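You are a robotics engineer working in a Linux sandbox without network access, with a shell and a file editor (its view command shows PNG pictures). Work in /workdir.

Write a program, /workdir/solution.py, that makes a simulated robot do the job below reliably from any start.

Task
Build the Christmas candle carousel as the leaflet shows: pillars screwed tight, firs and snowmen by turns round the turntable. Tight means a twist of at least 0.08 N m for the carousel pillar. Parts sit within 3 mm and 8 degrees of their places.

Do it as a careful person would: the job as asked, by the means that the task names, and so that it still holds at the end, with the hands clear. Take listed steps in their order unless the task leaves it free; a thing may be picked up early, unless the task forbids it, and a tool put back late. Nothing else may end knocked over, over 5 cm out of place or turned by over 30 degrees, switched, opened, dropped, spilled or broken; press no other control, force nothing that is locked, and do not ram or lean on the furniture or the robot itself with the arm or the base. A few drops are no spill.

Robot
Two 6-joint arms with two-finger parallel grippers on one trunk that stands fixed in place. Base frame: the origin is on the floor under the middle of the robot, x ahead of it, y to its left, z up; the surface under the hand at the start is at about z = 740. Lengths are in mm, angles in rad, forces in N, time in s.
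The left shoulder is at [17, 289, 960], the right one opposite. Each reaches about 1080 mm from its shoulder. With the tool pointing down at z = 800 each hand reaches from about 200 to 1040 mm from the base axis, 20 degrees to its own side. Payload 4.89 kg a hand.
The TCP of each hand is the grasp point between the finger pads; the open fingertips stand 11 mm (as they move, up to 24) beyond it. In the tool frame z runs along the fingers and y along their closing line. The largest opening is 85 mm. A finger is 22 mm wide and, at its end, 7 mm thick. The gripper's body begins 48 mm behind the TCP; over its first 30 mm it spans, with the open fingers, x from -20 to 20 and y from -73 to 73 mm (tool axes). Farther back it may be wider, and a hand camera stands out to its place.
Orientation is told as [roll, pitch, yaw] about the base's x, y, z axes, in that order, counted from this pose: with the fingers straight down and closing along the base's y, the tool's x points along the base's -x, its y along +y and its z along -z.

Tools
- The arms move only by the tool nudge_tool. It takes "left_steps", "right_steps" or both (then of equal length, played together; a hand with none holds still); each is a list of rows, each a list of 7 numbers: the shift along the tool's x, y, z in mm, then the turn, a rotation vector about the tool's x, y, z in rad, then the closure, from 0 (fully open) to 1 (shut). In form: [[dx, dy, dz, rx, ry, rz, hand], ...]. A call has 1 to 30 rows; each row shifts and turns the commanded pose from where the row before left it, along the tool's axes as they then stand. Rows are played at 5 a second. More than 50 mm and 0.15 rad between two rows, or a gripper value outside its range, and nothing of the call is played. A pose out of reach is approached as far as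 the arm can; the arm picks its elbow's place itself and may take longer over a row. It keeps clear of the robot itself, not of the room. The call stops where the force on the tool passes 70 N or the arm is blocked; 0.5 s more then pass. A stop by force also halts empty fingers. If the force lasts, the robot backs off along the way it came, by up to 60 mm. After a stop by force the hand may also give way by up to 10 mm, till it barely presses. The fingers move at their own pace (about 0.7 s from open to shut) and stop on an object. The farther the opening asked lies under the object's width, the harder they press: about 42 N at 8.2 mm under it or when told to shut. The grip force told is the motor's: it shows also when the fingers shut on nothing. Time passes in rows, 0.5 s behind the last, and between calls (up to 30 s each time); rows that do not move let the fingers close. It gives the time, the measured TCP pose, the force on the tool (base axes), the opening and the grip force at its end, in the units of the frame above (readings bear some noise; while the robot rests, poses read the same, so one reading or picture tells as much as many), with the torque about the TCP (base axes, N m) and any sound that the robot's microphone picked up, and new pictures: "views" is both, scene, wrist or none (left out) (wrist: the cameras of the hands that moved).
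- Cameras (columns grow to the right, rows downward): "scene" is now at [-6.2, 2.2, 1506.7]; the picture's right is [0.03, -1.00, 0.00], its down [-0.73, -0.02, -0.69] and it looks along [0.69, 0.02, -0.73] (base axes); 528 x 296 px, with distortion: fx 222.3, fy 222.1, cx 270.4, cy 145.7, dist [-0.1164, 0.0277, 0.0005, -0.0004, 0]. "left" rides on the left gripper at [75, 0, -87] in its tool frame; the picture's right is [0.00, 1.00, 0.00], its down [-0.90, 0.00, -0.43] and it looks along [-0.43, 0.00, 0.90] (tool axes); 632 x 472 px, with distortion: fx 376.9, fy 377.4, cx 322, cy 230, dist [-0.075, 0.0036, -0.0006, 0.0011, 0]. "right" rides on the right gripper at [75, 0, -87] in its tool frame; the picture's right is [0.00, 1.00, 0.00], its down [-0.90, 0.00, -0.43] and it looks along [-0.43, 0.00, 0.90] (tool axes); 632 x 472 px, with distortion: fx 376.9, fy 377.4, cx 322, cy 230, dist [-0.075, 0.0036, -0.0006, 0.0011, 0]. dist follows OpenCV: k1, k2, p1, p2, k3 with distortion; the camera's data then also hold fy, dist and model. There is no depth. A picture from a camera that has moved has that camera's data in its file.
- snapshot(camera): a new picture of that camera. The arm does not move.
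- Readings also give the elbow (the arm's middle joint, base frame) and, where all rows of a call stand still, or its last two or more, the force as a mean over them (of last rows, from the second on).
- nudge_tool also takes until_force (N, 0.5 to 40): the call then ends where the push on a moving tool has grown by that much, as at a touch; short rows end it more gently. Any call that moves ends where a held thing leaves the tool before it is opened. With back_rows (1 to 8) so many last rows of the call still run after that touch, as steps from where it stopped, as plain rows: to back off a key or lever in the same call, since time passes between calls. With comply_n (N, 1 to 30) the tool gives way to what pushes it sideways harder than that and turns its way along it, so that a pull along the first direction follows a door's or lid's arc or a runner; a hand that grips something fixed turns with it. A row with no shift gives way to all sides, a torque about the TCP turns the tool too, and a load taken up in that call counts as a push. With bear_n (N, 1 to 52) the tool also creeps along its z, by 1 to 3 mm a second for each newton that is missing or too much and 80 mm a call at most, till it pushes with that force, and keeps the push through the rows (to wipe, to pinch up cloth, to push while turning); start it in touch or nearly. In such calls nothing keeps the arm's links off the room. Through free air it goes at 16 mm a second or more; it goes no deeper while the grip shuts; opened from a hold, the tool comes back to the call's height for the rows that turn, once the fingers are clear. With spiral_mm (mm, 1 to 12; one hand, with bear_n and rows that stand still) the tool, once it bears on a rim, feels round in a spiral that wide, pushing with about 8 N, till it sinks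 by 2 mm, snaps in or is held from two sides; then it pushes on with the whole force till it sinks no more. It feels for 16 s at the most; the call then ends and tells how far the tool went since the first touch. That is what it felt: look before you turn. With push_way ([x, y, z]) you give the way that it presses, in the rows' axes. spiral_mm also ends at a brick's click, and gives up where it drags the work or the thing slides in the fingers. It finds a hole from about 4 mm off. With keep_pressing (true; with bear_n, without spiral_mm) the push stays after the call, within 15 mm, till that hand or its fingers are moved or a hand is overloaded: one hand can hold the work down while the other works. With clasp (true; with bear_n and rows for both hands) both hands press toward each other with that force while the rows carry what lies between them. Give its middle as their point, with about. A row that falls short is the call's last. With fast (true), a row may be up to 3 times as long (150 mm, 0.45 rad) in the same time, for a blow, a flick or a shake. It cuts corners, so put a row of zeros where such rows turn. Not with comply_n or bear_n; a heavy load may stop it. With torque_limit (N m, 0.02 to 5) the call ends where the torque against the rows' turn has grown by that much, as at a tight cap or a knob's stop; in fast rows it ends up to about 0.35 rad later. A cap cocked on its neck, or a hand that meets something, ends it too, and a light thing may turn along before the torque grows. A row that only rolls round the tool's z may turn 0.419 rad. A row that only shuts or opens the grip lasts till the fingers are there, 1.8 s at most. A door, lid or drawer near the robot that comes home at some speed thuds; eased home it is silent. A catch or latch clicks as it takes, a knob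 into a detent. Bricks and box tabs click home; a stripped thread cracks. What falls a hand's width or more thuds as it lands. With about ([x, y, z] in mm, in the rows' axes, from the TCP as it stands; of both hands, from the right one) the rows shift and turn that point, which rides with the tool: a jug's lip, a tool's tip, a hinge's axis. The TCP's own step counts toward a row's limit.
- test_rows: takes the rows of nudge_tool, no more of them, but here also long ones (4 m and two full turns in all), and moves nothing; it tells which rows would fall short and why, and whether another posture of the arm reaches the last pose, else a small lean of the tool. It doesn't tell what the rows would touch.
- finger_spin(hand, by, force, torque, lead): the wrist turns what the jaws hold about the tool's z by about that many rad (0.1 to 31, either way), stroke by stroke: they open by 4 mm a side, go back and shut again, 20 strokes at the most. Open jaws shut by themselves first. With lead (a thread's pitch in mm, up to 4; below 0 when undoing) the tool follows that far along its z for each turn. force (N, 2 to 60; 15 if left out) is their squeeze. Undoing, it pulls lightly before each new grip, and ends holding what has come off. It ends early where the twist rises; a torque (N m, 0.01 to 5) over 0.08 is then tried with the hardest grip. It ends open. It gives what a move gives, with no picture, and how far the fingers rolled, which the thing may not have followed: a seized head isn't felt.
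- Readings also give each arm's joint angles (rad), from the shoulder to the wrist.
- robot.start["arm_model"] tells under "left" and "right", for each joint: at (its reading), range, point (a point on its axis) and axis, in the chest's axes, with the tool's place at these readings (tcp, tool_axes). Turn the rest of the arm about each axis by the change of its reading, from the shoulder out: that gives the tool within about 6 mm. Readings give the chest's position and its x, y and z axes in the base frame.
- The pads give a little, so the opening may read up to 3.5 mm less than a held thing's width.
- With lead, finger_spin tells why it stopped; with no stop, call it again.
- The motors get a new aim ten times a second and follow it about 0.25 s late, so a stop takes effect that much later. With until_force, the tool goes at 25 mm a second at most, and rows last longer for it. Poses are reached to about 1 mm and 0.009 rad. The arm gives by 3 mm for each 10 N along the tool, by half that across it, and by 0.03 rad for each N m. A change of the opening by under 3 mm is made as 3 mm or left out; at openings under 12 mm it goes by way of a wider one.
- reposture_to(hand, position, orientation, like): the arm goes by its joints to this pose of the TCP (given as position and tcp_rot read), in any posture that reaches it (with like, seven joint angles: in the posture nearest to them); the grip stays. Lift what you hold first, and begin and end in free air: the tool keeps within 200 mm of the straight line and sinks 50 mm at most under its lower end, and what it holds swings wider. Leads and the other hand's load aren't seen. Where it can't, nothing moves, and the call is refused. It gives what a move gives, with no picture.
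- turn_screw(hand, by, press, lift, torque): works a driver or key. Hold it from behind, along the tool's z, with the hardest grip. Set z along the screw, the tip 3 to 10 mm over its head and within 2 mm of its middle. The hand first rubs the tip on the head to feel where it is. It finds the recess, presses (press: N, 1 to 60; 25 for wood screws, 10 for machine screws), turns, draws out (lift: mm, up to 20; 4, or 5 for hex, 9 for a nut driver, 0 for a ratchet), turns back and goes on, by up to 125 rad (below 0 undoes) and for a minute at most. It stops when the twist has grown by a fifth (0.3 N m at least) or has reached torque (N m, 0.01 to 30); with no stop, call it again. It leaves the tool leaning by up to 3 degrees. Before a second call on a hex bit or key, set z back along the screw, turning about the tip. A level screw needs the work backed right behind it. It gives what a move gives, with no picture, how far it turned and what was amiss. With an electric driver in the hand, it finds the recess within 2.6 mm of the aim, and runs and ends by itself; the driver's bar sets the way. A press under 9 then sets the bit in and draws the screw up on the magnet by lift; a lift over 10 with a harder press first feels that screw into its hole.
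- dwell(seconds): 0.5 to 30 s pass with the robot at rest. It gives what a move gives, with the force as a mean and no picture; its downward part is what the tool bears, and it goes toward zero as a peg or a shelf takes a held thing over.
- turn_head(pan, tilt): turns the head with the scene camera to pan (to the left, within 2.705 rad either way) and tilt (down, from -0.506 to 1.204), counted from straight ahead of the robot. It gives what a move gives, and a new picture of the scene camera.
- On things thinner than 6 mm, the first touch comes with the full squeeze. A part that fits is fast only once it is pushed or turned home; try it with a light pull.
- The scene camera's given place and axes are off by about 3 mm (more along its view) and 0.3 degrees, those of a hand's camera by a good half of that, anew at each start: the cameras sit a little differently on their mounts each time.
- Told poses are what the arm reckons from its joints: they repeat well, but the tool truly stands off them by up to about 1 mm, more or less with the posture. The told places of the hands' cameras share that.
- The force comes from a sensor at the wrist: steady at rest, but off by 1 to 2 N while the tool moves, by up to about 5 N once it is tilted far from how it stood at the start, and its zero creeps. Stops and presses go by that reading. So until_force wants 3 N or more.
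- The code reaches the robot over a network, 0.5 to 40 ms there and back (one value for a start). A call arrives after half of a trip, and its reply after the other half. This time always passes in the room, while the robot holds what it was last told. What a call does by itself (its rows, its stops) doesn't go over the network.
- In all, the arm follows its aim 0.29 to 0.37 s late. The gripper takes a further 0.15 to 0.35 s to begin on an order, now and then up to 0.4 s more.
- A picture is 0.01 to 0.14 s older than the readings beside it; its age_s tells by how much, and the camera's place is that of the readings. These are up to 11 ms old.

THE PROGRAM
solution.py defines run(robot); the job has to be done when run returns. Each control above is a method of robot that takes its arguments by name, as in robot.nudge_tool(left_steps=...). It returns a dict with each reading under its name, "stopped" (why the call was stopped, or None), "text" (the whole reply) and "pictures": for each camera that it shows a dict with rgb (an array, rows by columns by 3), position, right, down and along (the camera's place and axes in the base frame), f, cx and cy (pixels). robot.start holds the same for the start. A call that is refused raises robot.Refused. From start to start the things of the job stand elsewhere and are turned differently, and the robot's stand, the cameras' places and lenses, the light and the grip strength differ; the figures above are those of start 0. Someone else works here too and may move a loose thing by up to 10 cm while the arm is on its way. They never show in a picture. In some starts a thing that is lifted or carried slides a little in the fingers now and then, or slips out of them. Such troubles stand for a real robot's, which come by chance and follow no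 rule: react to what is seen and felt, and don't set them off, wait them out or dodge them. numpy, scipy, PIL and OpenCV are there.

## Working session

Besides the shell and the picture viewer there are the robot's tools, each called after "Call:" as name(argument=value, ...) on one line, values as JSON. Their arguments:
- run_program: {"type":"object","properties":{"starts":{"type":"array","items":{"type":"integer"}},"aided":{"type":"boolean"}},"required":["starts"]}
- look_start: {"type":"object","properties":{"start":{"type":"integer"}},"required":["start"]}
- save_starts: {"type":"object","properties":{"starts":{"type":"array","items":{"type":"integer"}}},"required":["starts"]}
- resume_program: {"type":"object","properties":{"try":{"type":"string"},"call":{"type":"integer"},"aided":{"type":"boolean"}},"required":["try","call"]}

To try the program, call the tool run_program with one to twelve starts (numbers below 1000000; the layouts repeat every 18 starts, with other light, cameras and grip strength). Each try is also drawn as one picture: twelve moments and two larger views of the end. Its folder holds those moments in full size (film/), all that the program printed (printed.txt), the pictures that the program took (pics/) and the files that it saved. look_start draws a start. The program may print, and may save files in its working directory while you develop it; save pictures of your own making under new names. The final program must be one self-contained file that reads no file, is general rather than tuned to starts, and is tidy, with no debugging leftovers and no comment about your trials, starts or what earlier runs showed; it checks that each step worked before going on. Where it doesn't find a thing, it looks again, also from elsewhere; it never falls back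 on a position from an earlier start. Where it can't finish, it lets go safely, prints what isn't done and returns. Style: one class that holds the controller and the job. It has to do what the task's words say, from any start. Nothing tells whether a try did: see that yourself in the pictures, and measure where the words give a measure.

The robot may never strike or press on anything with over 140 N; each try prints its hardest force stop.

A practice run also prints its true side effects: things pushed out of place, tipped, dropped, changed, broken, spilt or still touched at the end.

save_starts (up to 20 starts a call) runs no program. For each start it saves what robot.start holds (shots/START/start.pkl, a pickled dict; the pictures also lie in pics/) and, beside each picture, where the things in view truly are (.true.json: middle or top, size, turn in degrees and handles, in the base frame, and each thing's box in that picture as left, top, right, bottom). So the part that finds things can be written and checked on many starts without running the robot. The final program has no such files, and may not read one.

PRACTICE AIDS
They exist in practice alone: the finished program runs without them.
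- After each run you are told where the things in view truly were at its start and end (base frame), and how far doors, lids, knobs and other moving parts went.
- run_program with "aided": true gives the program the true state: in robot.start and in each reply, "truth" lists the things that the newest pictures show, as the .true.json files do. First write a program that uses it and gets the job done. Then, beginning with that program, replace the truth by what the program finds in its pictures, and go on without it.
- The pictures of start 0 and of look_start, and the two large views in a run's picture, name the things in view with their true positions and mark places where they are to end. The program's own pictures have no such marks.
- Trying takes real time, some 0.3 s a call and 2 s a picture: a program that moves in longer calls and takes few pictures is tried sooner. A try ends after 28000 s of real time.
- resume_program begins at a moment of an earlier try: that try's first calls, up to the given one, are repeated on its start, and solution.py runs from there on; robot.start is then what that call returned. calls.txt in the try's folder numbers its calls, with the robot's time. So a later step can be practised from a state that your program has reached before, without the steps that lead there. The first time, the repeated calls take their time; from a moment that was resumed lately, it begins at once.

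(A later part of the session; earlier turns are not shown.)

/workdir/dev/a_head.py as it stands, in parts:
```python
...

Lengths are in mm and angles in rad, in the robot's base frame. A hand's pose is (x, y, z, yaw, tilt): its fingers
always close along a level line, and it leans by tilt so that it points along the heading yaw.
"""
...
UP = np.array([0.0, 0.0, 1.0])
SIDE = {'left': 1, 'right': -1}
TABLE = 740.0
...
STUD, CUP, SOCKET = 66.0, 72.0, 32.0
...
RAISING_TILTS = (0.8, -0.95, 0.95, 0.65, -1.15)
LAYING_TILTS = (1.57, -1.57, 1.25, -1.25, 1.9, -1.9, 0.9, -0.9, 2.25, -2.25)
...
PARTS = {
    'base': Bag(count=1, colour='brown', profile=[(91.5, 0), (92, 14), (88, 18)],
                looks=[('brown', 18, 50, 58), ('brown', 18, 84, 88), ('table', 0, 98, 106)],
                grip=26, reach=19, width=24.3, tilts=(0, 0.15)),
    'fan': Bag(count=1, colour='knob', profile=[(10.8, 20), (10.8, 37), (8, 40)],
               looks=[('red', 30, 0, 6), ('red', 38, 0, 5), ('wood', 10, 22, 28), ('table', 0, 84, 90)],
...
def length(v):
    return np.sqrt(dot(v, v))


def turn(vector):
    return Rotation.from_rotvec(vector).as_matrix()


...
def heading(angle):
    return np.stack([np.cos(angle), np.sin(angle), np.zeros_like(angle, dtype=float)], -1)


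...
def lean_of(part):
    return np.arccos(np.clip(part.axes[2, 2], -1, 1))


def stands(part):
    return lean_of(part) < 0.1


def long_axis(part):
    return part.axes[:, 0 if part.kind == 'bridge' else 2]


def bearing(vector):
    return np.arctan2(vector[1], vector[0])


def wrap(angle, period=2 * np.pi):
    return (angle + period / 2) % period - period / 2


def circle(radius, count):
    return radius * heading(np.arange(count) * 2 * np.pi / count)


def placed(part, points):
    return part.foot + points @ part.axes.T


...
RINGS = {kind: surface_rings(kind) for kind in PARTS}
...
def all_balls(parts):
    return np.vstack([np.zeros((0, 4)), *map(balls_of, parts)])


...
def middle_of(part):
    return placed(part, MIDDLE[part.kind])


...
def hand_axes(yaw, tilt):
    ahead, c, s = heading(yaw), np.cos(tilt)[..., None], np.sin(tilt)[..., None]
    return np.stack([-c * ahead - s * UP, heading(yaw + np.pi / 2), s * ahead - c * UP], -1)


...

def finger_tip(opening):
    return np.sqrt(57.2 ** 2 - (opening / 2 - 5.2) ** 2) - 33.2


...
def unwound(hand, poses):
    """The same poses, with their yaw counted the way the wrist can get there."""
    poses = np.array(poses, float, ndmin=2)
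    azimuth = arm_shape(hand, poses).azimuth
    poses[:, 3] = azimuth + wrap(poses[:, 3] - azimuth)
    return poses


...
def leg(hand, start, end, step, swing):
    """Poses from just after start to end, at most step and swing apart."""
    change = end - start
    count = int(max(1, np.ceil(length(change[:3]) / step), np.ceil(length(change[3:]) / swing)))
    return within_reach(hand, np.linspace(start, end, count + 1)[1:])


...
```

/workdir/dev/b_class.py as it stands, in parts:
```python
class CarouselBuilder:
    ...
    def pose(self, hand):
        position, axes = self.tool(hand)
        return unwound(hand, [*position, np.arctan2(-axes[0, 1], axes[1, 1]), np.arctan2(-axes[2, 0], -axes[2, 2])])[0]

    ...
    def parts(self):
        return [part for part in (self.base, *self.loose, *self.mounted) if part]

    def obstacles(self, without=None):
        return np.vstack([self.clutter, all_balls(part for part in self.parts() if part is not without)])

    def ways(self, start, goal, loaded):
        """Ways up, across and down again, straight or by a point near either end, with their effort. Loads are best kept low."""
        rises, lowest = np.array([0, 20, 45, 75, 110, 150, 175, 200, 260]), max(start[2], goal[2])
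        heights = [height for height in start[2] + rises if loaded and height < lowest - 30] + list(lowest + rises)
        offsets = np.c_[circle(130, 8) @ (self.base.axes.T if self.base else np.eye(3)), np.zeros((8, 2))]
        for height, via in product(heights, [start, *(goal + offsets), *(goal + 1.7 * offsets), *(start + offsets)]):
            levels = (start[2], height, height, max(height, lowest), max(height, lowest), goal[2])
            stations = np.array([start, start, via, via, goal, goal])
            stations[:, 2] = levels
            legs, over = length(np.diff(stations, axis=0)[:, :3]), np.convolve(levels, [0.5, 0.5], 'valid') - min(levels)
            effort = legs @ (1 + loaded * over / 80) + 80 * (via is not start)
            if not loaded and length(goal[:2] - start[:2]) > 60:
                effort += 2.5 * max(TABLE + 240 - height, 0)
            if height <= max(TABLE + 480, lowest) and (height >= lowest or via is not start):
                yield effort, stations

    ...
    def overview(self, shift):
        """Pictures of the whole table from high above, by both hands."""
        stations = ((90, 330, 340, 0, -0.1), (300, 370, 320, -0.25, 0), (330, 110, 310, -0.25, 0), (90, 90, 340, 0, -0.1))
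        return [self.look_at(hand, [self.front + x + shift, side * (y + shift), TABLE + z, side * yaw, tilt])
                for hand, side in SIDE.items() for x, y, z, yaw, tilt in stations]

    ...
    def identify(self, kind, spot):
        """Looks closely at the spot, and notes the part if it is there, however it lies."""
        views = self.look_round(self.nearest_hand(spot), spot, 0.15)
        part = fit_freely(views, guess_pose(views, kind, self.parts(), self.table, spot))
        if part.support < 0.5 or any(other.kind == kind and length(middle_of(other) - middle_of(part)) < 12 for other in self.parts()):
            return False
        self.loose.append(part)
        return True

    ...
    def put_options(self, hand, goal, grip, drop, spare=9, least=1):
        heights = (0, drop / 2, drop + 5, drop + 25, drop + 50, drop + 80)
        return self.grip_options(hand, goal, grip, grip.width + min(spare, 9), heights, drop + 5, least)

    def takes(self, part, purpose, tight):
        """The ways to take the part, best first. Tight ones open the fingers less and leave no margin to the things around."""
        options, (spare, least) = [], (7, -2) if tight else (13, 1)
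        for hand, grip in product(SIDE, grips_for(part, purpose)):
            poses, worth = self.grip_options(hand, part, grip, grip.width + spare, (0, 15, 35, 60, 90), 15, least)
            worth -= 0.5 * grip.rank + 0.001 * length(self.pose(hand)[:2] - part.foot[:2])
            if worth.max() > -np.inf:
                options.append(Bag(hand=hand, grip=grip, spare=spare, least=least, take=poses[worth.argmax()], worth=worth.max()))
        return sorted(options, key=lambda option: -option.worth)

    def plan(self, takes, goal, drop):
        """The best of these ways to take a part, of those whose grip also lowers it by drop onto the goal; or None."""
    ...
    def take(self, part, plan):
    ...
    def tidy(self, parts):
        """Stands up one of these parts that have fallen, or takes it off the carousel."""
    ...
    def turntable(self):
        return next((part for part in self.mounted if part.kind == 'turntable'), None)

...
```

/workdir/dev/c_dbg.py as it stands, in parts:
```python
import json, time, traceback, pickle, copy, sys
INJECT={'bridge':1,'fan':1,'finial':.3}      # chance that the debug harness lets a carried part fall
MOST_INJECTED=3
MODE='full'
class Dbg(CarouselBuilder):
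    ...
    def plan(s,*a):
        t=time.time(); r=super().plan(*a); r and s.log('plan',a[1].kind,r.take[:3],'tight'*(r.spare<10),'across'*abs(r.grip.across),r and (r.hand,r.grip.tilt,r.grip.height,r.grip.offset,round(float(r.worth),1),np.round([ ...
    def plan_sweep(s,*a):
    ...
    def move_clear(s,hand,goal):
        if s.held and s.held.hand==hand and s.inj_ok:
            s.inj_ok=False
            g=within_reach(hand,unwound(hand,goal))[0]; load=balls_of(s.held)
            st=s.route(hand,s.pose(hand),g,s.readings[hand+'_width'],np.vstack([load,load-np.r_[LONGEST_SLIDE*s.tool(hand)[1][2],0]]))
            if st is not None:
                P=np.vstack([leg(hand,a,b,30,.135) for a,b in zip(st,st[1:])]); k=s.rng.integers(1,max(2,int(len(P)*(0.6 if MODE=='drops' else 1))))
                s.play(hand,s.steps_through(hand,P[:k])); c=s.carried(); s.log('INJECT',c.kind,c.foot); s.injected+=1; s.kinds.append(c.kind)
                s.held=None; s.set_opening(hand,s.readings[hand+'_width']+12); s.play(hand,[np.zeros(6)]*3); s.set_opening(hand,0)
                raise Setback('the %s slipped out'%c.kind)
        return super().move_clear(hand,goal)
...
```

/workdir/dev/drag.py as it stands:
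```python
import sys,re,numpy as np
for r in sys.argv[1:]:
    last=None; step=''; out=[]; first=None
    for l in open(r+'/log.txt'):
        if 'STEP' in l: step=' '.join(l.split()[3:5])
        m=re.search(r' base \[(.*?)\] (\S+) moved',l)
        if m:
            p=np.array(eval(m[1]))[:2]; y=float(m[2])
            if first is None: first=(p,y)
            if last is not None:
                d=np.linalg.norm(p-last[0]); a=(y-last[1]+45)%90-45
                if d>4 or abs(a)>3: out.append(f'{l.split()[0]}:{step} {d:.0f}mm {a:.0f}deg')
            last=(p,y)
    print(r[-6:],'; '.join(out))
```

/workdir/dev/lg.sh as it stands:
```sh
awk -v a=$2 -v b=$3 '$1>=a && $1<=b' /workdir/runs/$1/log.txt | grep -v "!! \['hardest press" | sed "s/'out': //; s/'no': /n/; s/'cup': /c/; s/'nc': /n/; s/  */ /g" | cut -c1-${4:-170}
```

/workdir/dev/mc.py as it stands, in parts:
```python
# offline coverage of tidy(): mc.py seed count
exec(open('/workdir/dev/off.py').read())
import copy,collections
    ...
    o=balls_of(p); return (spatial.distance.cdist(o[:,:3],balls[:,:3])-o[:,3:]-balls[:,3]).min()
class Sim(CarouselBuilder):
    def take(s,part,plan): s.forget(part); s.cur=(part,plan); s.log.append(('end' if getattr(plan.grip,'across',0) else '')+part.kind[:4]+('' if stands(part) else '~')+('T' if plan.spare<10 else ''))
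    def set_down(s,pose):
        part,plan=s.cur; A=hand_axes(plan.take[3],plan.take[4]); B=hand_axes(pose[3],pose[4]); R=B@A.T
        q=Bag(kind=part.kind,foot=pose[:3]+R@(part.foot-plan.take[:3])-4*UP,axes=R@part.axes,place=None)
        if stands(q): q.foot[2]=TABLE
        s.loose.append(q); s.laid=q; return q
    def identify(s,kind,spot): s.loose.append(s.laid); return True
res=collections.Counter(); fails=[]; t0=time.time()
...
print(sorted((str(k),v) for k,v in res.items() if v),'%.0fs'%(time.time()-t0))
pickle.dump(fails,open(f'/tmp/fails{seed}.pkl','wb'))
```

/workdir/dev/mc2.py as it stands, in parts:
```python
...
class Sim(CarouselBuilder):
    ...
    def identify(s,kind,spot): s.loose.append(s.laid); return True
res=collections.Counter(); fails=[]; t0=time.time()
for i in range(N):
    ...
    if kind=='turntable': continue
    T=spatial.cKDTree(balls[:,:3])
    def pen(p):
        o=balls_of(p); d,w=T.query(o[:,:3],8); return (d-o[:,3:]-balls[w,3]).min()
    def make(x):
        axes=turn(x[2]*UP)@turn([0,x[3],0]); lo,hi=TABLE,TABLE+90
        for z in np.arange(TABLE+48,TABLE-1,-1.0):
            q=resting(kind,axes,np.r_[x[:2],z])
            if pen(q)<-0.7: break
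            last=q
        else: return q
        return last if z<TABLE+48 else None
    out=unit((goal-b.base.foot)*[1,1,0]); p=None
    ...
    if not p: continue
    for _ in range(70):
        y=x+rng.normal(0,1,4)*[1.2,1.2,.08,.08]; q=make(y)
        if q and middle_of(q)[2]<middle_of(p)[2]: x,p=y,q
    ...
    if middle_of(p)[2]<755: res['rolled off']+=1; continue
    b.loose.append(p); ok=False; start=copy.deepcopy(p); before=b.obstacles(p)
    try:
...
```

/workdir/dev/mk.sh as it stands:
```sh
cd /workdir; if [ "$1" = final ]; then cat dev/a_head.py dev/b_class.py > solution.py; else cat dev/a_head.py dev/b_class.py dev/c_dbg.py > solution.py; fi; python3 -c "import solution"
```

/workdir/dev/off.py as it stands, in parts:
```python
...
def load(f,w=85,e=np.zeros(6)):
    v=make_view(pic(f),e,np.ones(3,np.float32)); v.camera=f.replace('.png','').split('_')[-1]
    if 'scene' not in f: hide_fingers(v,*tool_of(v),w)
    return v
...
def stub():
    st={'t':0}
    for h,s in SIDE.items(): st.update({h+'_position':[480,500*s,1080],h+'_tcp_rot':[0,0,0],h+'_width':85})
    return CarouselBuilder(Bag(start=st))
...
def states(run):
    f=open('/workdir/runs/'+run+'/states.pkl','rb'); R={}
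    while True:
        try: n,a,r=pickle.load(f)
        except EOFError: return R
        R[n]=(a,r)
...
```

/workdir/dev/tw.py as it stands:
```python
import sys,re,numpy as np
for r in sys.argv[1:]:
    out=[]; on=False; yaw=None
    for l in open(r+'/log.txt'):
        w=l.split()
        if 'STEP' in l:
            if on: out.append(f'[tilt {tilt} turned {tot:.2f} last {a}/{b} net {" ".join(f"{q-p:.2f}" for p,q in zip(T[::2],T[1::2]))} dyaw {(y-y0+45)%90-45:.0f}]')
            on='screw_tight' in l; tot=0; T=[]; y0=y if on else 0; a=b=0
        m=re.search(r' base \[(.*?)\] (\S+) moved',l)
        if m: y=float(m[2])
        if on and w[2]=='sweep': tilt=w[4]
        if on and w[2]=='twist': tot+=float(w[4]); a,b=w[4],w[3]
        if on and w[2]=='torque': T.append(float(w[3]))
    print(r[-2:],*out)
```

```bash
cd /workdir; grep -n "INJECT fan" runs/021_start94/log.txt; n=$(grep "INJECT fan" runs/021_start94/log.txt | awk '{print $1}'); sh dev/lg.sh 021_start94 $n $((n+90)) 210 | head -40; echo; n=$(grep "INJECT fan" runs/021_start99/log.txt | awk '{print $1}'); sh dev/lg.sh 021_start99 $n $((n+200)) 190 | grep -E "INJ|SETB|ident|STEP (make|tidy|rest|relay)|in_place" | head -40
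```

```text
241: 444  908.9    INJECT fan [684.0, 176.8, 994.5]
 444 908.9 INJECT fan [684.0, 176.8, 994.5]
 445 908.9 !! ['heard: thud']
 447 912.8 SETBACK the fan slipped out
 447 912.8 STEP free_hands 
 447 912.8 STEP survey 
 466 939.6 stock 8 True 1265 lacking ['fan']
 466 939.6 STEP inspect 
 473 954.9 base [712.9, 72.7, 740.0] 83.81 moved [0.4, 2.2, 0.0] -0.42 {0.69, n1216, c0.54, n277}
 473 954.9 in_place candle 0.42 {0.42, n90} true d[1.0, -0.8, 0.3] z758.0 tilt0 yaw-41.0
 473 954.9 search fan [([588, 282, 760], 180)]
 479 969.4 identify fan [930.2, 165.2, 770.9] False mid [936.8, 168.2, 776.9] lean 0.0 bearing 0.0 sup 0.21 true d[-348.8, 113.8, -6.7] z740.0 tilt180 yaw-156.0
 496 994.2 stock 19 True 1235 lacking ['fan']
 496 994.2 STEP inspect 
 503 1010.3 base [713.0, 72.7, 740.0] 83.85 moved [0.5, 0.2, 0.0] -0.37 {0.69, n1231, c0.55, n279}
 503 1010.3 in_place candle 0.46 {0.46, n91} true d[0.9, -0.9, 0.3] z758.0 tilt0 yaw-41.0
 503 1010.3 search fan [([588, 282, 760], 180)]
 509 1024.8 identify fan [930.4, 165.3, 771.0] False mid [935.9, 167.9, 773.4] lean 0.0 bearing 0.0 sup 0.21 true d[-347.9, 114.1, -3.2] z740.0 tilt180 yaw-156.0
 526 1050.5 stock 30 True 1242 lacking ['fan']
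 526 1050.5 STEP inspect 
 533 1067.3 base [712.9, 72.8, 740.0] 83.83 moved [0.4, 0.3, 0.0] 1.32 {0.69, n1212, c0.57, n275}
 533 1067.3 in_place candle 0.38 {0.38, n89} true d[1.0, -0.9, 0.3] z758.0 tilt0 yaw-41.0
 533 1067.3 search fan [([588, 282, 760], 180)]

 508 1039.8 INJECT fan [705.8, 116.6, 995.8]
 511 1043.6 SETBACK the fan slipped out
 535 1079.6 in_place fir 0.23 {0.23, n148} true d[5.0, -12.3, -9.0] z765.0 tilt73 yaw-88.0
 535 1079.6 in_place candle 0.52 {0.52, n112} true d[-0.4, -0.5, 0.2] z758.0 tilt0 yaw69.0
 541 1093.3 identify fan [632.5, 17.5, 770.2] False mid [630.9, 17.2, 781.4] lean 0.0 bearing 0.0 sup 0.48 true d[2.1, -0.2, -0.2] z733.0 tilt11 yaw-24.0
 547 1105.6 identify fan [630.6, 17.8, 779.2] False mid [630.6, 17.2, 781.3] lean 0.0 bearing 0.0 sup 0.46 true d[2.4, -0.2, -0.1] z733.0 tilt11 yaw-24.0
 554 1121.6 identify fan [1001.3, 77.0, 769.9] False mid [995.9, 81.3, 774.7] lean 0.0 bearing 0.0 sup 0.1 true d[-362.9, -64.3, 6.5] z733.0 tilt11 yaw-24.0
 560 1135.2 identify fir [715.2, 9.4, 777.5] True mid [718.3, -1.0, 782.7] lean 90.0 bearing -64.27 sup 0.57 true d[-2.4, 0.1, 2.3] z765.0 tilt73 yaw-88.0
 583 1173.9 in_place candle 0.48 {0.48, n108} true d[-0.6, -0.7, 0.2] z758.0 tilt0 yaw69.0
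 589 1187.6 identify fan [632.5, 17.5, 770.2] False mid [630.6, 17.4, 781.2] lean 0.0 bearing 0.0 sup 0.47 true d[2.4, -0.4, -0.0] z733.0 tilt11 yaw-24.0
 595 1200.5 identify fan [632.5, 20.3, 777.4] False mid [630.7, 17.5, 781.2] lean 0.0 bearing 0.0 sup 0.49 true d[2.3, -0.5, -0.0] z733.0 tilt11 yaw-24.0
 602 1215.9 identify fan [998.8, 78.7, 771.7] False mid [1001.3, 77.7, 770.2] lean 0.0 bearing 0.0 sup 0.16 true d[-368.3, -60.7, 11.0] z733.0 tilt11 yaw-24.0
 608 1227.8 identify fir [716.3, 7.2, 777.9] False mid [720.5, 7.7, 771.7] lean 142.89 bearing -26.39 sup 0.39 true d[-4.5, -8.7, 13.4] z765.0 tilt73 yaw-88.0
 614 1240.9 identify fir [680.5, 52.3, 897.0] False mid [706.7, 39.9, 864.5] lean 0.0 bearing 0.0 sup 0.23 true d[9.3, -40.9, -79.6] z765.0 tilt73 yaw-88.0
 637 1280.0 in_place candle 0.48 {0.48, n119} true d[-0.7, -0.7, 0.2] z758.0 tilt0 yaw69.0
 643 1293.8 identify fan [632.5, 17.5, 770.2] True mid [630.7, 17.2, 781.1] lean 0.0 bearing 0.0 sup 0.51 true d[2.3, -0.2, 0.0] z733.0 tilt11 yaw-24.0
 649 1307.2 identify fir [717.5, 8.7, 780.9] True mid [716.4, -1.4, 787.3] lean 70.59 bearing -74.14 sup 0.67 true d[-0.4, 0.5, -2.3] z765.0 tilt73 yaw-88.0
 649 1307.2 STEP tidy fan
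 649 1307.2 STEP restand fan
 661 1331.7 STEP tidy fir
 661 1331.7 STEP restand fir
 661 1331.7 STEP relay fir
 661 1331.7 STEP make_room fir
 661 1331.7 STEP restand fir
 661 1331.7 STEP relay fir
 661 1331.7 STEP make_room fir
 661 1331.7 STEP restand snowman
 661 1331.7 STEP restand snowman
 661 1331.7 STEP restand candle
 674 1356.2 STEP tidy fir
 674 1356.2 STEP restand fir
 674 1356.2 STEP relay fir
 674 1356.2 STEP make_room fir
 674 1356.2 STEP restand fir
 674 1356.2 STEP relay fir
 674 1356.2 STEP make_room fir
 674 1356.2 STEP restand snowman
 674 1356.2 STEP restand snowman
 674 1356.2 STEP restand candle
 686 1380.0 STEP tidy fir
```

```bash
cd /workdir && grep -h "identify fan" runs/02[01]*/log.txt runs/01[789]*/log.txt | grep True | sed 's/.*sup//' | cut -c1-70 | head -20; python3 - <<'E'
s=open('dev/mc2.py').read()
s=s.replace("T=spatial.cKDTree(balls[:,:3])","""from itertools import product as pr
    fine=[[*(b.base.foot+[x,y,14]),4] for x,y in pr(np.arange(-88,89,3),repeat=2) if np.hypot(x,y)<88]
    fine+=[[*(b.base.foot+c+q+[0,0,z]),2] for c in circle(CUP,8)[1::2]@b.base.axes.T for q in circle(10.2,24) for z in (21,24,27,29)]
    tt=b.turntable()
    if tt:
        fine+=[[*(tt.foot+[x,y,3]),3] for x,y in pr(np.arange(-44,45,2.5),repeat=2) if np.hypot(x,y)<44]
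        fine+=[[*(tt.foot+c+q+[0,0,z]),1.5] for c in circle(SOCKET,4)@tt.axes.T for q in circle(11.7,30) for z in (8,11)]
    rest=all_balls(q for q in b.parts() if q is not b.base); rest=rest[~((rest[:,3]==6)&(length(rest[:,:2]-b.base.foot[:2])<45)&(rest[:,2]<770))]
    balls=np.vstack([fine,rest]); T=spatial.cKDTree(balls[:,:3])""").replace("d,w=T.query(o[:,:3],8)","d,w=T.query(o[:,:3],40)")
s=s.replace("for z in np.arange(TABLE+48,TABLE-1,-1.0):","for z in np.arange(TABLE+48,TABLE-1,-0.5) if hint is None else np.arange(hint+4,TABLE-1,-0.2):").replace("def make(x):","def make(x,hint=None):").replace("return last if z<TABLE+48 else None","return last").replace("lo,hi=TABLE,TABLE+90","last=None")
s=s.replace("q=make(y)","q=make(y,placed(p,RINGS[kind])[...,2].min())").replace("range(70)","range(120)")
s=s.replace("    b.loose.append(p); ok=False","    pool.append((run,n,copy.deepcopy(p))); continue\n    b.loose.append(p); ok=False").replace("res=collections","pool=[]; res=collections")+"\npickle.dump(pool,open(f'/tmp/pool{seed}.pkl','wb')); print(len(pool))\n"
open('dev/mkpool.py','w').write(s)
E
(python3 dev/mkpool.py 1 90 > /tmp/m1.txt &  python3 dev/mkpool.py 2 90 > /tmp/m2.txt; wait); cat /tmp/m1.txt /tmp/m2.txt | cut -c1-330; cp /tmp/pool1.pkl /tmp/pool2.pkl dev/
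```

```text
 0.59 true d[-1.5, 0.5, 0.0] z740.0 tilt0 yaw160.0
 0.63 true d[0.1, 0.3, 0.0] z740.0 tilt0 yaw-160.0
 0.62 true d[-0.2, -1.0, 0.2] z931.0 tilt0 yaw154.0
 0.65 true d[0.1, -1.0, 0.0] z740.0 tilt0 yaw10.0
 0.63 true d[-0.6, -1.2, 0.0] z740.0 tilt0 yaw66.0
 0.63 true d[0.8, 0.1, 0.0] z740.0 tilt0 yaw-90.0
 0.56 true d[-0.8, -0.0, 0.0] z740.0 tilt0 yaw177.0
 0.62 true d[-0.5, -0.6, 0.0] z740.0 tilt0 yaw89.0
 0.51 true d[2.3, -0.2, 0.0] z733.0 tilt11 yaw-24.0
 0.6 true d[-0.5, -1.5, 0.0] z740.0 tilt0 yaw-160.0
[('rolled off', 22)] 47s
58
[('rolled off', 23)] 49s
60
```

```bash
cd /workdir && cat > dev/mc3.py <<'E'
# coverage of tidy() on the pool of parts lying on the base: mc3.py 1|2
src=open('/workdir/dev/mc.py').read()
exec(open('/workdir/dev/off.py').read())
import copy,collections
exec(src[src.index('class Sim'):src.index('res=collections')].replace('hand_axes(plan.take[3],plan.take[4])','hand_axes(*plan.take[3:])').replace('hand_axes(pose[3],pose[4])','hand_axes(*pose[3:])'))
seed=sys.argv[1]; res=collections.Counter(); fails=[]; t0=time.time(); tmax=0
for run,n,p in pickle.load(open(f'/workdir/dev/pool{seed}.pkl','rb')):
    a,rd=states(run)[n]; table,room=pickle.load(open(f'/workdir/runs/{run}/room.pkl','rb'))
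    b=Sim(Bag(start=rd)); vars(b).update(a); b.table=table; b.log=[]; b.held=None; b.failures=0
    d=spatial.cKDTree(b.obstacles()[:,:2]).query(table[:,:2])[0]; b.room=table[(d>52)&(table[:,0]>b.front+45)&(abs(table[:,1])<520)]
    start=copy.deepcopy(p); b.loose.append(p); ok=False
    try:
        for k in range(14):
            lying=[q for q in b.loose if not stands(q)]
            if not lying: ok=True; break
            t=time.time(); b.tidy(lying); tmax=max(tmax,time.time()-t)
    except Setback as e: pass
    res[(p.kind,ok)]+=1; res['n',min(len(b.log),4)]+=ok; res['tight']+=ok and any(x[-1]=='T' for x in b.log)
    if not ok: fails.append((run,n,start,b.log)); print('FAIL',run[-2:],p.kind,middle_of(start).round(),'lean',np.degrees(lean_of(start)).round(),'r',length(middle_of(start)[:2]-b.base.foot[:2]).round(),b.log,flush=True)
print(sorted((str(k),v) for k,v in res.items() if v),'%.0fs max %.0f'%(time.time()-t0,tmax))
pickle.dump(fails,open(f'/tmp/fails{seed}.pkl','wb'))
E
cat > dev/both.sh <<'E'
(python3 /workdir/dev/mc3.py 1 > /tmp/m1.txt 2>&1 &  python3 /workdir/dev/mc3.py 2 > /tmp/m2.txt 2>&1; wait); cat /tmp/m1.txt /tmp/m2.txt | cut -c1-300
E
sh dev/both.sh | grep -v FAIL; cp dev/a_head.py dev/old_a5.py; cp dev/b_class.py dev/old_b5.py; grep -n "hand_axes\|hand_poses\|grip_poses\|grip_yaws\|0, 0\]" dev/a_head.py dev/b_class.py | cut -c1-150
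```

```text
[("('candle', False)", 5), ("('candle', True)", 9), ("('finial', False)", 3), ("('finial', True)", 2), ("('fir', False)", 3), ("('fir', True)", 10), ("('n', 1)", 25), ("('n', 2)", 18), ("('n', 3)", 1), ("('pillar', True)", 15), ("('snowman', False)", 3), ("('snowman', True)", 8), ('tight', 8)] 55s m
[("('candle', False)", 2), ("('candle', True)", 12), ("('finial', False)", 5), ("('finial', True)", 2), ("('fir', False)", 1), ("('fir', True)", 6), ("('n', 1)", 26), ("('n', 2)", 20), ("('n', 3)", 2), ("('pillar', True)", 20), ("('snowman', False)", 4), ("('snowman', True)", 8), ('tight', 5)] 54s m
dev/a_head.py:206:def hand_axes(yaw, tilt):
dev/a_head.py:211:def hand_poses(point, in_tool, yaws, tilts):
dev/a_head.py:214:    return np.c_[point - hand_axes(yaws, tilts) @ in_tool, yaws, tilts]
dev/a_head.py:240:def grip_yaws(part, grip):
dev/a_head.py:249:def grip_poses(part, grip, yaws):
dev/a_head.py:254:    return hand_poses(point, grip.in_tool, yaws, grip.tilt - lean)
dev/a_head.py:281:    axes = hand_axes(poses[:, 3], poses[:, 4])
dev/a_head.py:321:    return poses + np.multiply.outer(height, [0, 0, 1, 0, 0])
dev/a_head.py:702:    centres = spot - spins.apply(surface[chance.choice(len(surface), count)] * ([1, 0, 0] if kind == 'bridge' else UP))
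dev/a_head.py:722:        axes = guess.axes @ turn([flip, 0, 0])
dev/b_class.py:52:            after = hand_axes(pose[3], pose[4])
dev/b_class.py:132:        self.move_clear(hand, [480, 500 * SIDE[hand], TABLE + 340, 0, 0])
dev/b_class.py:140:                self.play(hand, [np.r_[error @ axes, 0, 0, 0], np.zeros(6)])
dev/b_class.py:145:        return self.play(hand, [np.r_[height / count * self.tool(hand)[1][2], 0, 0, 0] for _ in range(count)], **options)
dev/b_class.py:167:        poses = hand_poses(target - hand_axes(yaws, tilts) @ CLEAR_SIGHT * distances[:, None], CAMERA, yaws, tilts)
dev/b_class.py:188:                return grid[rows[0], 0, 0]
dev/b_class.py:348:        seen = fit_outline(views, part, np.diag([1.5, 1.5, 1.5, 0, 0, 0])[:3], (6, 4, 2.5))
dev/b_class.py:399:        poses = unwound(hand, grip_poses(part, grip, grip_yaws(part, grip)))
dev/b_class.py:440:            yaws = arm_shape(hand, hand_poses(placed(part, grip.height * UP), np.zeros(3), 0, 0)).azimuth + np.arange(-2.8, 2.81, 0
dev/b_class.py:441:            poses = grip_poses(part, grip, yaws)
dev/b_class.py:472:        hand, pose = plan.hand, grip_poses(part, plan.grip, yaw)[0]
dev/b_class.py:482:        pose = unwound(hand, grip_poses(part, plan.grip, yaw))[0]
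dev/b_class.py:543:        return hand_poses(foot, self.held.foot, yaw, np.arctan2(-up[0], -up[2]))[0]
dev/b_class.py:571:        near = (middle_of(part) + self.base.foot - [250, 0, 0]) / 2
dev/b_class.py:576:        return self.plan(takes, shifted(moved, np.r_[4 * UP, 0, 0, 0], moved.foot), 5)
dev/b_class.py:636:            poses = unwound(hand, hand_poses(middle, load[:, :3].mean(0), np.arange(0, 2 * np.pi, np.pi / 12), pose[4]))
dev/b_class.py:772:                self.follow(plan.hand, [self.pose(plan.hand) + np.r_[shift, 0, 0]], 3)
dev/b_class.py:773:                self.move_base(shifted(self.base, np.r_[shift, 0, 0, 0], self.base.foot))
dev/b_class.py:830:                self.follow(hand, grip_poses(pillar, sweep.grip, sweep.high))
```

```bash
cd /workdir && python3 - <<'E'
a=open('dev/a_head.py').read()
i=a.index("def hand_axes("); j=a.index("def finger_tip(")
new='''def hand_axes(yaw, tilt, bank=0):
    ahead, level = heading(yaw), heading(yaw + np.pi / 2)
    (c, s), (cb, sb) = ((np.cos(angle)[..., None], np.sin(angle)[..., None]) for angle in (tilt, bank))
    up = cb * UP - sb * level
    return np.stack([-c * ahead - s * up, cb * level + sb * UP, s * ahead - c * up], -1)


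def hand_poses(point, in_tool, yaws, tilts, banks=0):
    """The poses that put a point of the tool frame at a point of the room."""
    angles = np.broadcast_arrays(np.atleast_1d(yaws).astype(float), tilts, banks)
    return np.column_stack([point - hand_axes(*angles) @ in_tool, *angles])


def grips_for(part, purpose='mount', banks=(0,)):
    """The ways to hold the part so as to mount, stand or lay it. A grip's tilt is the hand's when the part is upright."""
    spec, lean = PARTS[part.kind], lean_of(part)

    def grip(height, width, tilt, in_tool, rank, offset=0, across=0, bank=0):
        return Bag(height=height, width=width, tilt=tilt, in_tool=np.array(in_tool, float), rank=rank,
                   offset=offset, across=across, bank=bank)

    if lean < 0.8:
        flat = part.kind == 'bridge'
        offsets = (0,) if not flat else (30, -30) if purpose == 'mount' else (0, 40, -40, 72, -72)
        return [grip(spec.grip, spec.width, tilt, (spec.reach + flat * 11 * np.tan(abs(tilt))) * UP, rank, offset)
                for rank, tilt in enumerate(spec.tilts) for offset in offsets]
    grips = [grip(height, width, tilt, [9 * np.sin(tilt - np.sign(tilt) * lean), 0, 21], rank + number + 8 * abs(bank), bank=bank)
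             for rank, tilt in enumerate(LAYING_TILTS if purpose == 'lay' else RAISING_TILTS)
             for number, (height, width) in enumerate(spec.lying) for bank in banks]
    size = RINGS[part.kind][..., 2].max()
    if purpose == 'lay' and size < 65 and abs(lean - np.pi / 2) < 0.5:
        grips += [grip(size / 2, size, tilt, [9 * np.sin(tilt) + aside, 0, finger_tip(size) - 4], 8 + rank + abs(aside),
                       across=across, bank=across * (lean - np.pi / 2))
                  for rank, tilt in enumerate((0, -0.3, 0.3, -0.6, 0.6, 0.85)) for aside in (0, 5, -5) for across in (1, -1)]
    return grips


def grip_yaws(part, grip):
    """The headings from which a hand can take the part by this grip; a grip across takes a lying part by its ends."""
    axis = long_axis(part)
    if grip.across:
        return np.array([bearing(axis) + grip.across * np.pi / 2])
    yaws = bearing(axis) + np.arange(0, 2 * np.pi, np.pi / 24)
    return yaws[abs(hand_axes(yaws, 0, grip.bank)[..., 1] @ axis) < 0.1]


def grip_poses(part, grip, yaws):
    """The poses in which a hand has the part by this grip."""
    back, _, down = (part.axes.T @ hand_axes(np.atleast_1d(yaws), 0, grip.bank)).T
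    point = placed(part, grip.height * UP) + grip.offset * np.sign(back[0])[:, None] * part.axes[:, 0]
    lean = 0 if grip.across else np.arctan2(-back[2], -down[2])
    return hand_poses(point, grip.in_tool, yaws, grip.tilt - lean, grip.bank)


'''
a=a[:i]+new+a[j:]
a=a.replace("axes = hand_axes(poses[:, 3], poses[:, 4])","axes = hand_axes(*poses.T[3:])").replace("np.multiply.outer(height, [0, 0, 1, 0, 0])","np.multiply.outer(height, [0, 0, 1, 0, 0, 0])")
a=a.replace("""A hand's pose is (x, y, z, yaw, tilt): its fingers
always close along a level line, and it leans by tilt so that it points along the heading yaw.""","""A hand's pose is (x, y, z, yaw, tilt, bank):
it leans by tilt so that it points along the heading yaw, and the line along which its fingers close slopes by bank.""")
open('dev/a_head.py','w').write(a)
b=open('dev/b_class.py').read()
b=b.replace("""        return unwound(hand, [*position, np.arctan2(-axes[0, 1], axes[1, 1]), np.arctan2(-axes[2, 0], -axes[2, 2])])[0]""","""        angles = np.arctan2(-axes[0, 1], axes[1, 1]), np.arctan2(-axes[2, 0], -axes[2, 2]), np.arcsin(axes[2, 1])
        return unwound(hand, [*position, *angles])[0]""")
b=b.replace("hand_axes(pose[3], pose[4])","hand_axes(*pose[3:])").replace("TABLE + 340, 0, 0])","TABLE + 340, 0, 0, 0])").replace("np.zeros((8, 2))","np.zeros((8, 3))")
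b=b.replace("side * yaw, tilt])","side * yaw, tilt, 0])").replace("np.pi / 12), pose[4]))","np.pi / 12), *pose[4:]))").replace("self.pose(plan.hand) + np.r_[shift, 0, 0]]","self.pose(plan.hand) + np.r_[shift, 0, 0, 0]]")
b=b.replace("""        heights = (0, drop / 2, drop + 5, drop + 25, drop + 50, drop + 80)
""","""        heights = (0, drop / 2, drop + 5, drop + 25, drop + 50, drop + 80)
        grip = grip if grip.across else Bag(**{**vars(grip), 'bank': 0})
""")
b=b.replace("""        options, (spare, least) = [], (7, -2) if tight else (13, 1)
        for hand, grip in product(SIDE, grips_for(part, purpose)):""","""        options, (spare, least, banks) = [], (7, -2, (0, 0.2, -0.2, 0.4, -0.4)) if tight else (13, 1, (0,))
        for hand, grip in product(SIDE, grips_for(part, purpose, banks)):""")
open('dev/b_class.py','w').write(b)
E
python3 - <<'E'
exec(open('/workdir/dev/off.py').read())
ns={}; exec(open('/workdir/dev/old_a5.py').read(),ns)
rng=np.random.default_rng(0); worst=0
for kind in ('bridge','fir','pillar','fan'):
  for lean in (0,.3,1.57,1.8):
    p=Bag(kind=kind,foot=np.array([700,0,750.]),axes=turn(rng.uniform(0,6)*UP)@turn([0,lean,0]))
    for g in grips_for(p,'lay'):
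        y=grip_yaws(p,g); P=grip_poses(p,g,y)
        if g.across:
            worst=max(worst,abs(abs(hand_axes(*P.T[3:])[0,:,1]@long_axis(p))-1)); continue
        Q=ns['grip_poses'](p,g,y); worst=max(worst,abs(P[:,:5]-Q).max(initial=0))
    for g in grips_for(p,'lay',(.4,)):
        if lean>.8 and not g.across:
            P=grip_poses(p,g,grip_yaws(p,g)); A=hand_axes(*P.T[3:]); up=long_axis(p)@A; worst=max(worst,abs(wrap(np.arctan2(-up[:,0],-up[:,2])-g.tilt)).max())
print(worst)
E
sh dev/both.sh
```

```text
0.9999999999999999
FAIL 75 fir [713.  95. 776.] lean 102.0 r 33.0 []
FAIL 73 candle [848.  84. 771.] lean 77.0 r 59.0 ['fir']
FAIL 66 candle [821. -53. 770.] lean 101.0 r 59.0 []
FAIL 60 finial [846.  21. 767.] lean 90.0 r 69.0 ['cand']
FAIL 66 finial [797. -83. 767.] lean 89.0 r 64.0 ['cand']
[("('candle', False)", 2), ("('candle', True)", 12), ("('finial', False)", 2), ("('finial', True)", 3), ("('fir', False)", 1), ("('fir', True)", 12), ("('n', 1)", 27), ("('n', 2)", 24), ("('n', 3)", 2), ("('pillar', True)", 15), ("('snowman', True)", 11), ('tight', 12)] 70s max 4
FAIL 74 finial [734.  86. 767.] lean 89.0 r 58.0 ['cand']
FAIL 55 finial [793. 102. 767.] lean 89.0 r 74.0 ['cand']
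FAIL 69 finial [772.  12. 767.] lean 90.0 r 64.0 ['cand']
FAIL 60 finial [726.  32. 767.] lean 90.0 r 61.0 ['cand']
[("('candle', True)", 14), ("('finial', False)", 4), ("('finial', True)", 3), ("('fir', True)", 7), ("('n', 1)", 28), ("('n', 2)", 26), ("('n', 3)", 2), ("('pillar', True)", 20), ("('snowman', True)", 12), ('tight', 12)] 73s max 5
```

```bash
cd /workdir && sed -i "s/if purpose == 'lay' and size < 65 and abs/if purpose == 'lay' and spec.lying and size < 65 and abs/" dev/a_head.py && python3 - <<'E'
exec(open('/workdir/dev/off.py').read())
ns={}; exec(open('/workdir/dev/old_a5.py').read(),ns)
rng=np.random.default_rng(0); w=[0,0,0]
for kind in ('bridge','fir','pillar','fan'):
  for lean in (0,.3,1.57,1.8,1.2):
    p=Bag(kind=kind,foot=np.array([700,0,750.]),axes=turn(rng.uniform(0,6)*UP)@turn([0,lean,0]))
    for g in grips_for(p,'lay'):
        y=grip_yaws(p,g); P=grip_poses(p,g,y)
        if g.across:
            w[0]=max(w[0],abs(abs(hand_axes(*P.T[3:])[0,:,1]@long_axis(p))-1)); continue
        Q=ns['grip_poses'](p,g,y); w[1]=max(w[1],abs(P[:,:5]-Q).max(initial=0))
    for g in grips_for(p,'lay',(.4,)):
        if lean>.8 and not g.across:
            P=grip_poses(p,g,grip_yaws(p,g)); A=hand_axes(*P.T[3:]); up=long_axis(p)@A; w[2]=max(w[2],abs(wrap(np.arctan2(-up[:,0],-up[:,2])-g.tilt)).max())
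print(w)
b=stub(); A=hand_axes(np.array(.7),np.array(.4),np.array(-.3)); b.readings['left_tcp_rot']=Rotation.from_matrix(A*[-1,1,-1]).as_euler('xyz'); print(b.pose('left'))
E
for r in runs/021_start*; do grep -hE "leant|FAILED|does not go|met something|stopped on" $r/log.txt | cut -c1-150; done; python3 dev/drag.py runs/021_start* | tail -12; python3 dev/tw.py runs/021_start* | tail -3
```

```text
[np.float64(2.220446049250313e-16), np.float64(1.7763568394002505e-15), np.float64(4.440892098500626e-16)]
[ 480.   500.  1080.     0.7    0.4   -0.3]
art100 
art102 
art103 110:screw_tight pillar 5mm -2deg
art105 
art107 328:draw_base_nearer 23mm -9deg
tart93 
tart94 
tart95 
tart98 
tart99 86:screw_tight pillar 2mm -4deg; 300:fill candle 5mm -0deg
95 [tilt 0 turned 25.22 last 0.03/0.5 net 0.09 0.11 dyaw -2] [tilt 0 turned 25.16 last 0.82/1.15 net 0.14 dyaw -1]
98 [tilt 0.45 turned 25.15 last 0.47/0.79 net -0.03 0.16 dyaw -1] [tilt 0 turned 25.19 last 0.85/1.14 net 0.16 dyaw -2]
99 [tilt 0 turned 25.21 last 0.87/1.14 net 0.15 dyaw -4] [tilt 0 turned 25.14 last 0.79/1.15 net 0.14 dyaw -1]
```

```bash
cd /workdir && python3 - <<'E'
b=open('dev/b_class.py').read()
b=b.replace("""        if part.support < 0.5 or any(other.kind == kind and length(middle_of(other) - middle_of(part)) < 12 for other in self.parts()):
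            return False
""","""        known = any(other.kind == kind and length(middle_of(other) - middle_of(part)) < 12 for other in self.parts())
        if known or part.support < (0.4 if kind == 'fan' else 0.5):
            return False
""")
open('dev/b_class.py','w').write(b)
c=open('dev/c_dbg.py').read()
c=c.replace("INJECT={'bridge':1,'fan':1,'finial':.3} ","LATE=0.62\nINJECT={'pillar':.3,'turntable':.5,'fir':.5,'snowman':.5,'candle':.4} ")
c=c.replace("k=s.rng.integers(1,max(2,int(len(P)*(0.6 if MODE=='drops' else 1))))","k=s.rng.integers(max(1,int(LATE*len(P))),len(P))")
c=c.replace("P=np.vstack([leg(hand,a,b,30,.135) for a,b in zip(st,st[1:])])","P=np.vstack([leg(hand,a,b,15,.135) for a,b in zip(st,st[1:]) if length(a-b)>1e-3])")
c=c.replace("'across'*abs(r.grip.across),","'across'*abs(r.grip.across),'bank%.1f'%r.grip.bank if r.grip.bank else '',")
c=c.replace("MOST_INJECTED=3","MOST_INJECTED=4")
open('dev/c_dbg.py','w').write(c)
E
sh dev/mk.sh
```

```text
(no output)
```

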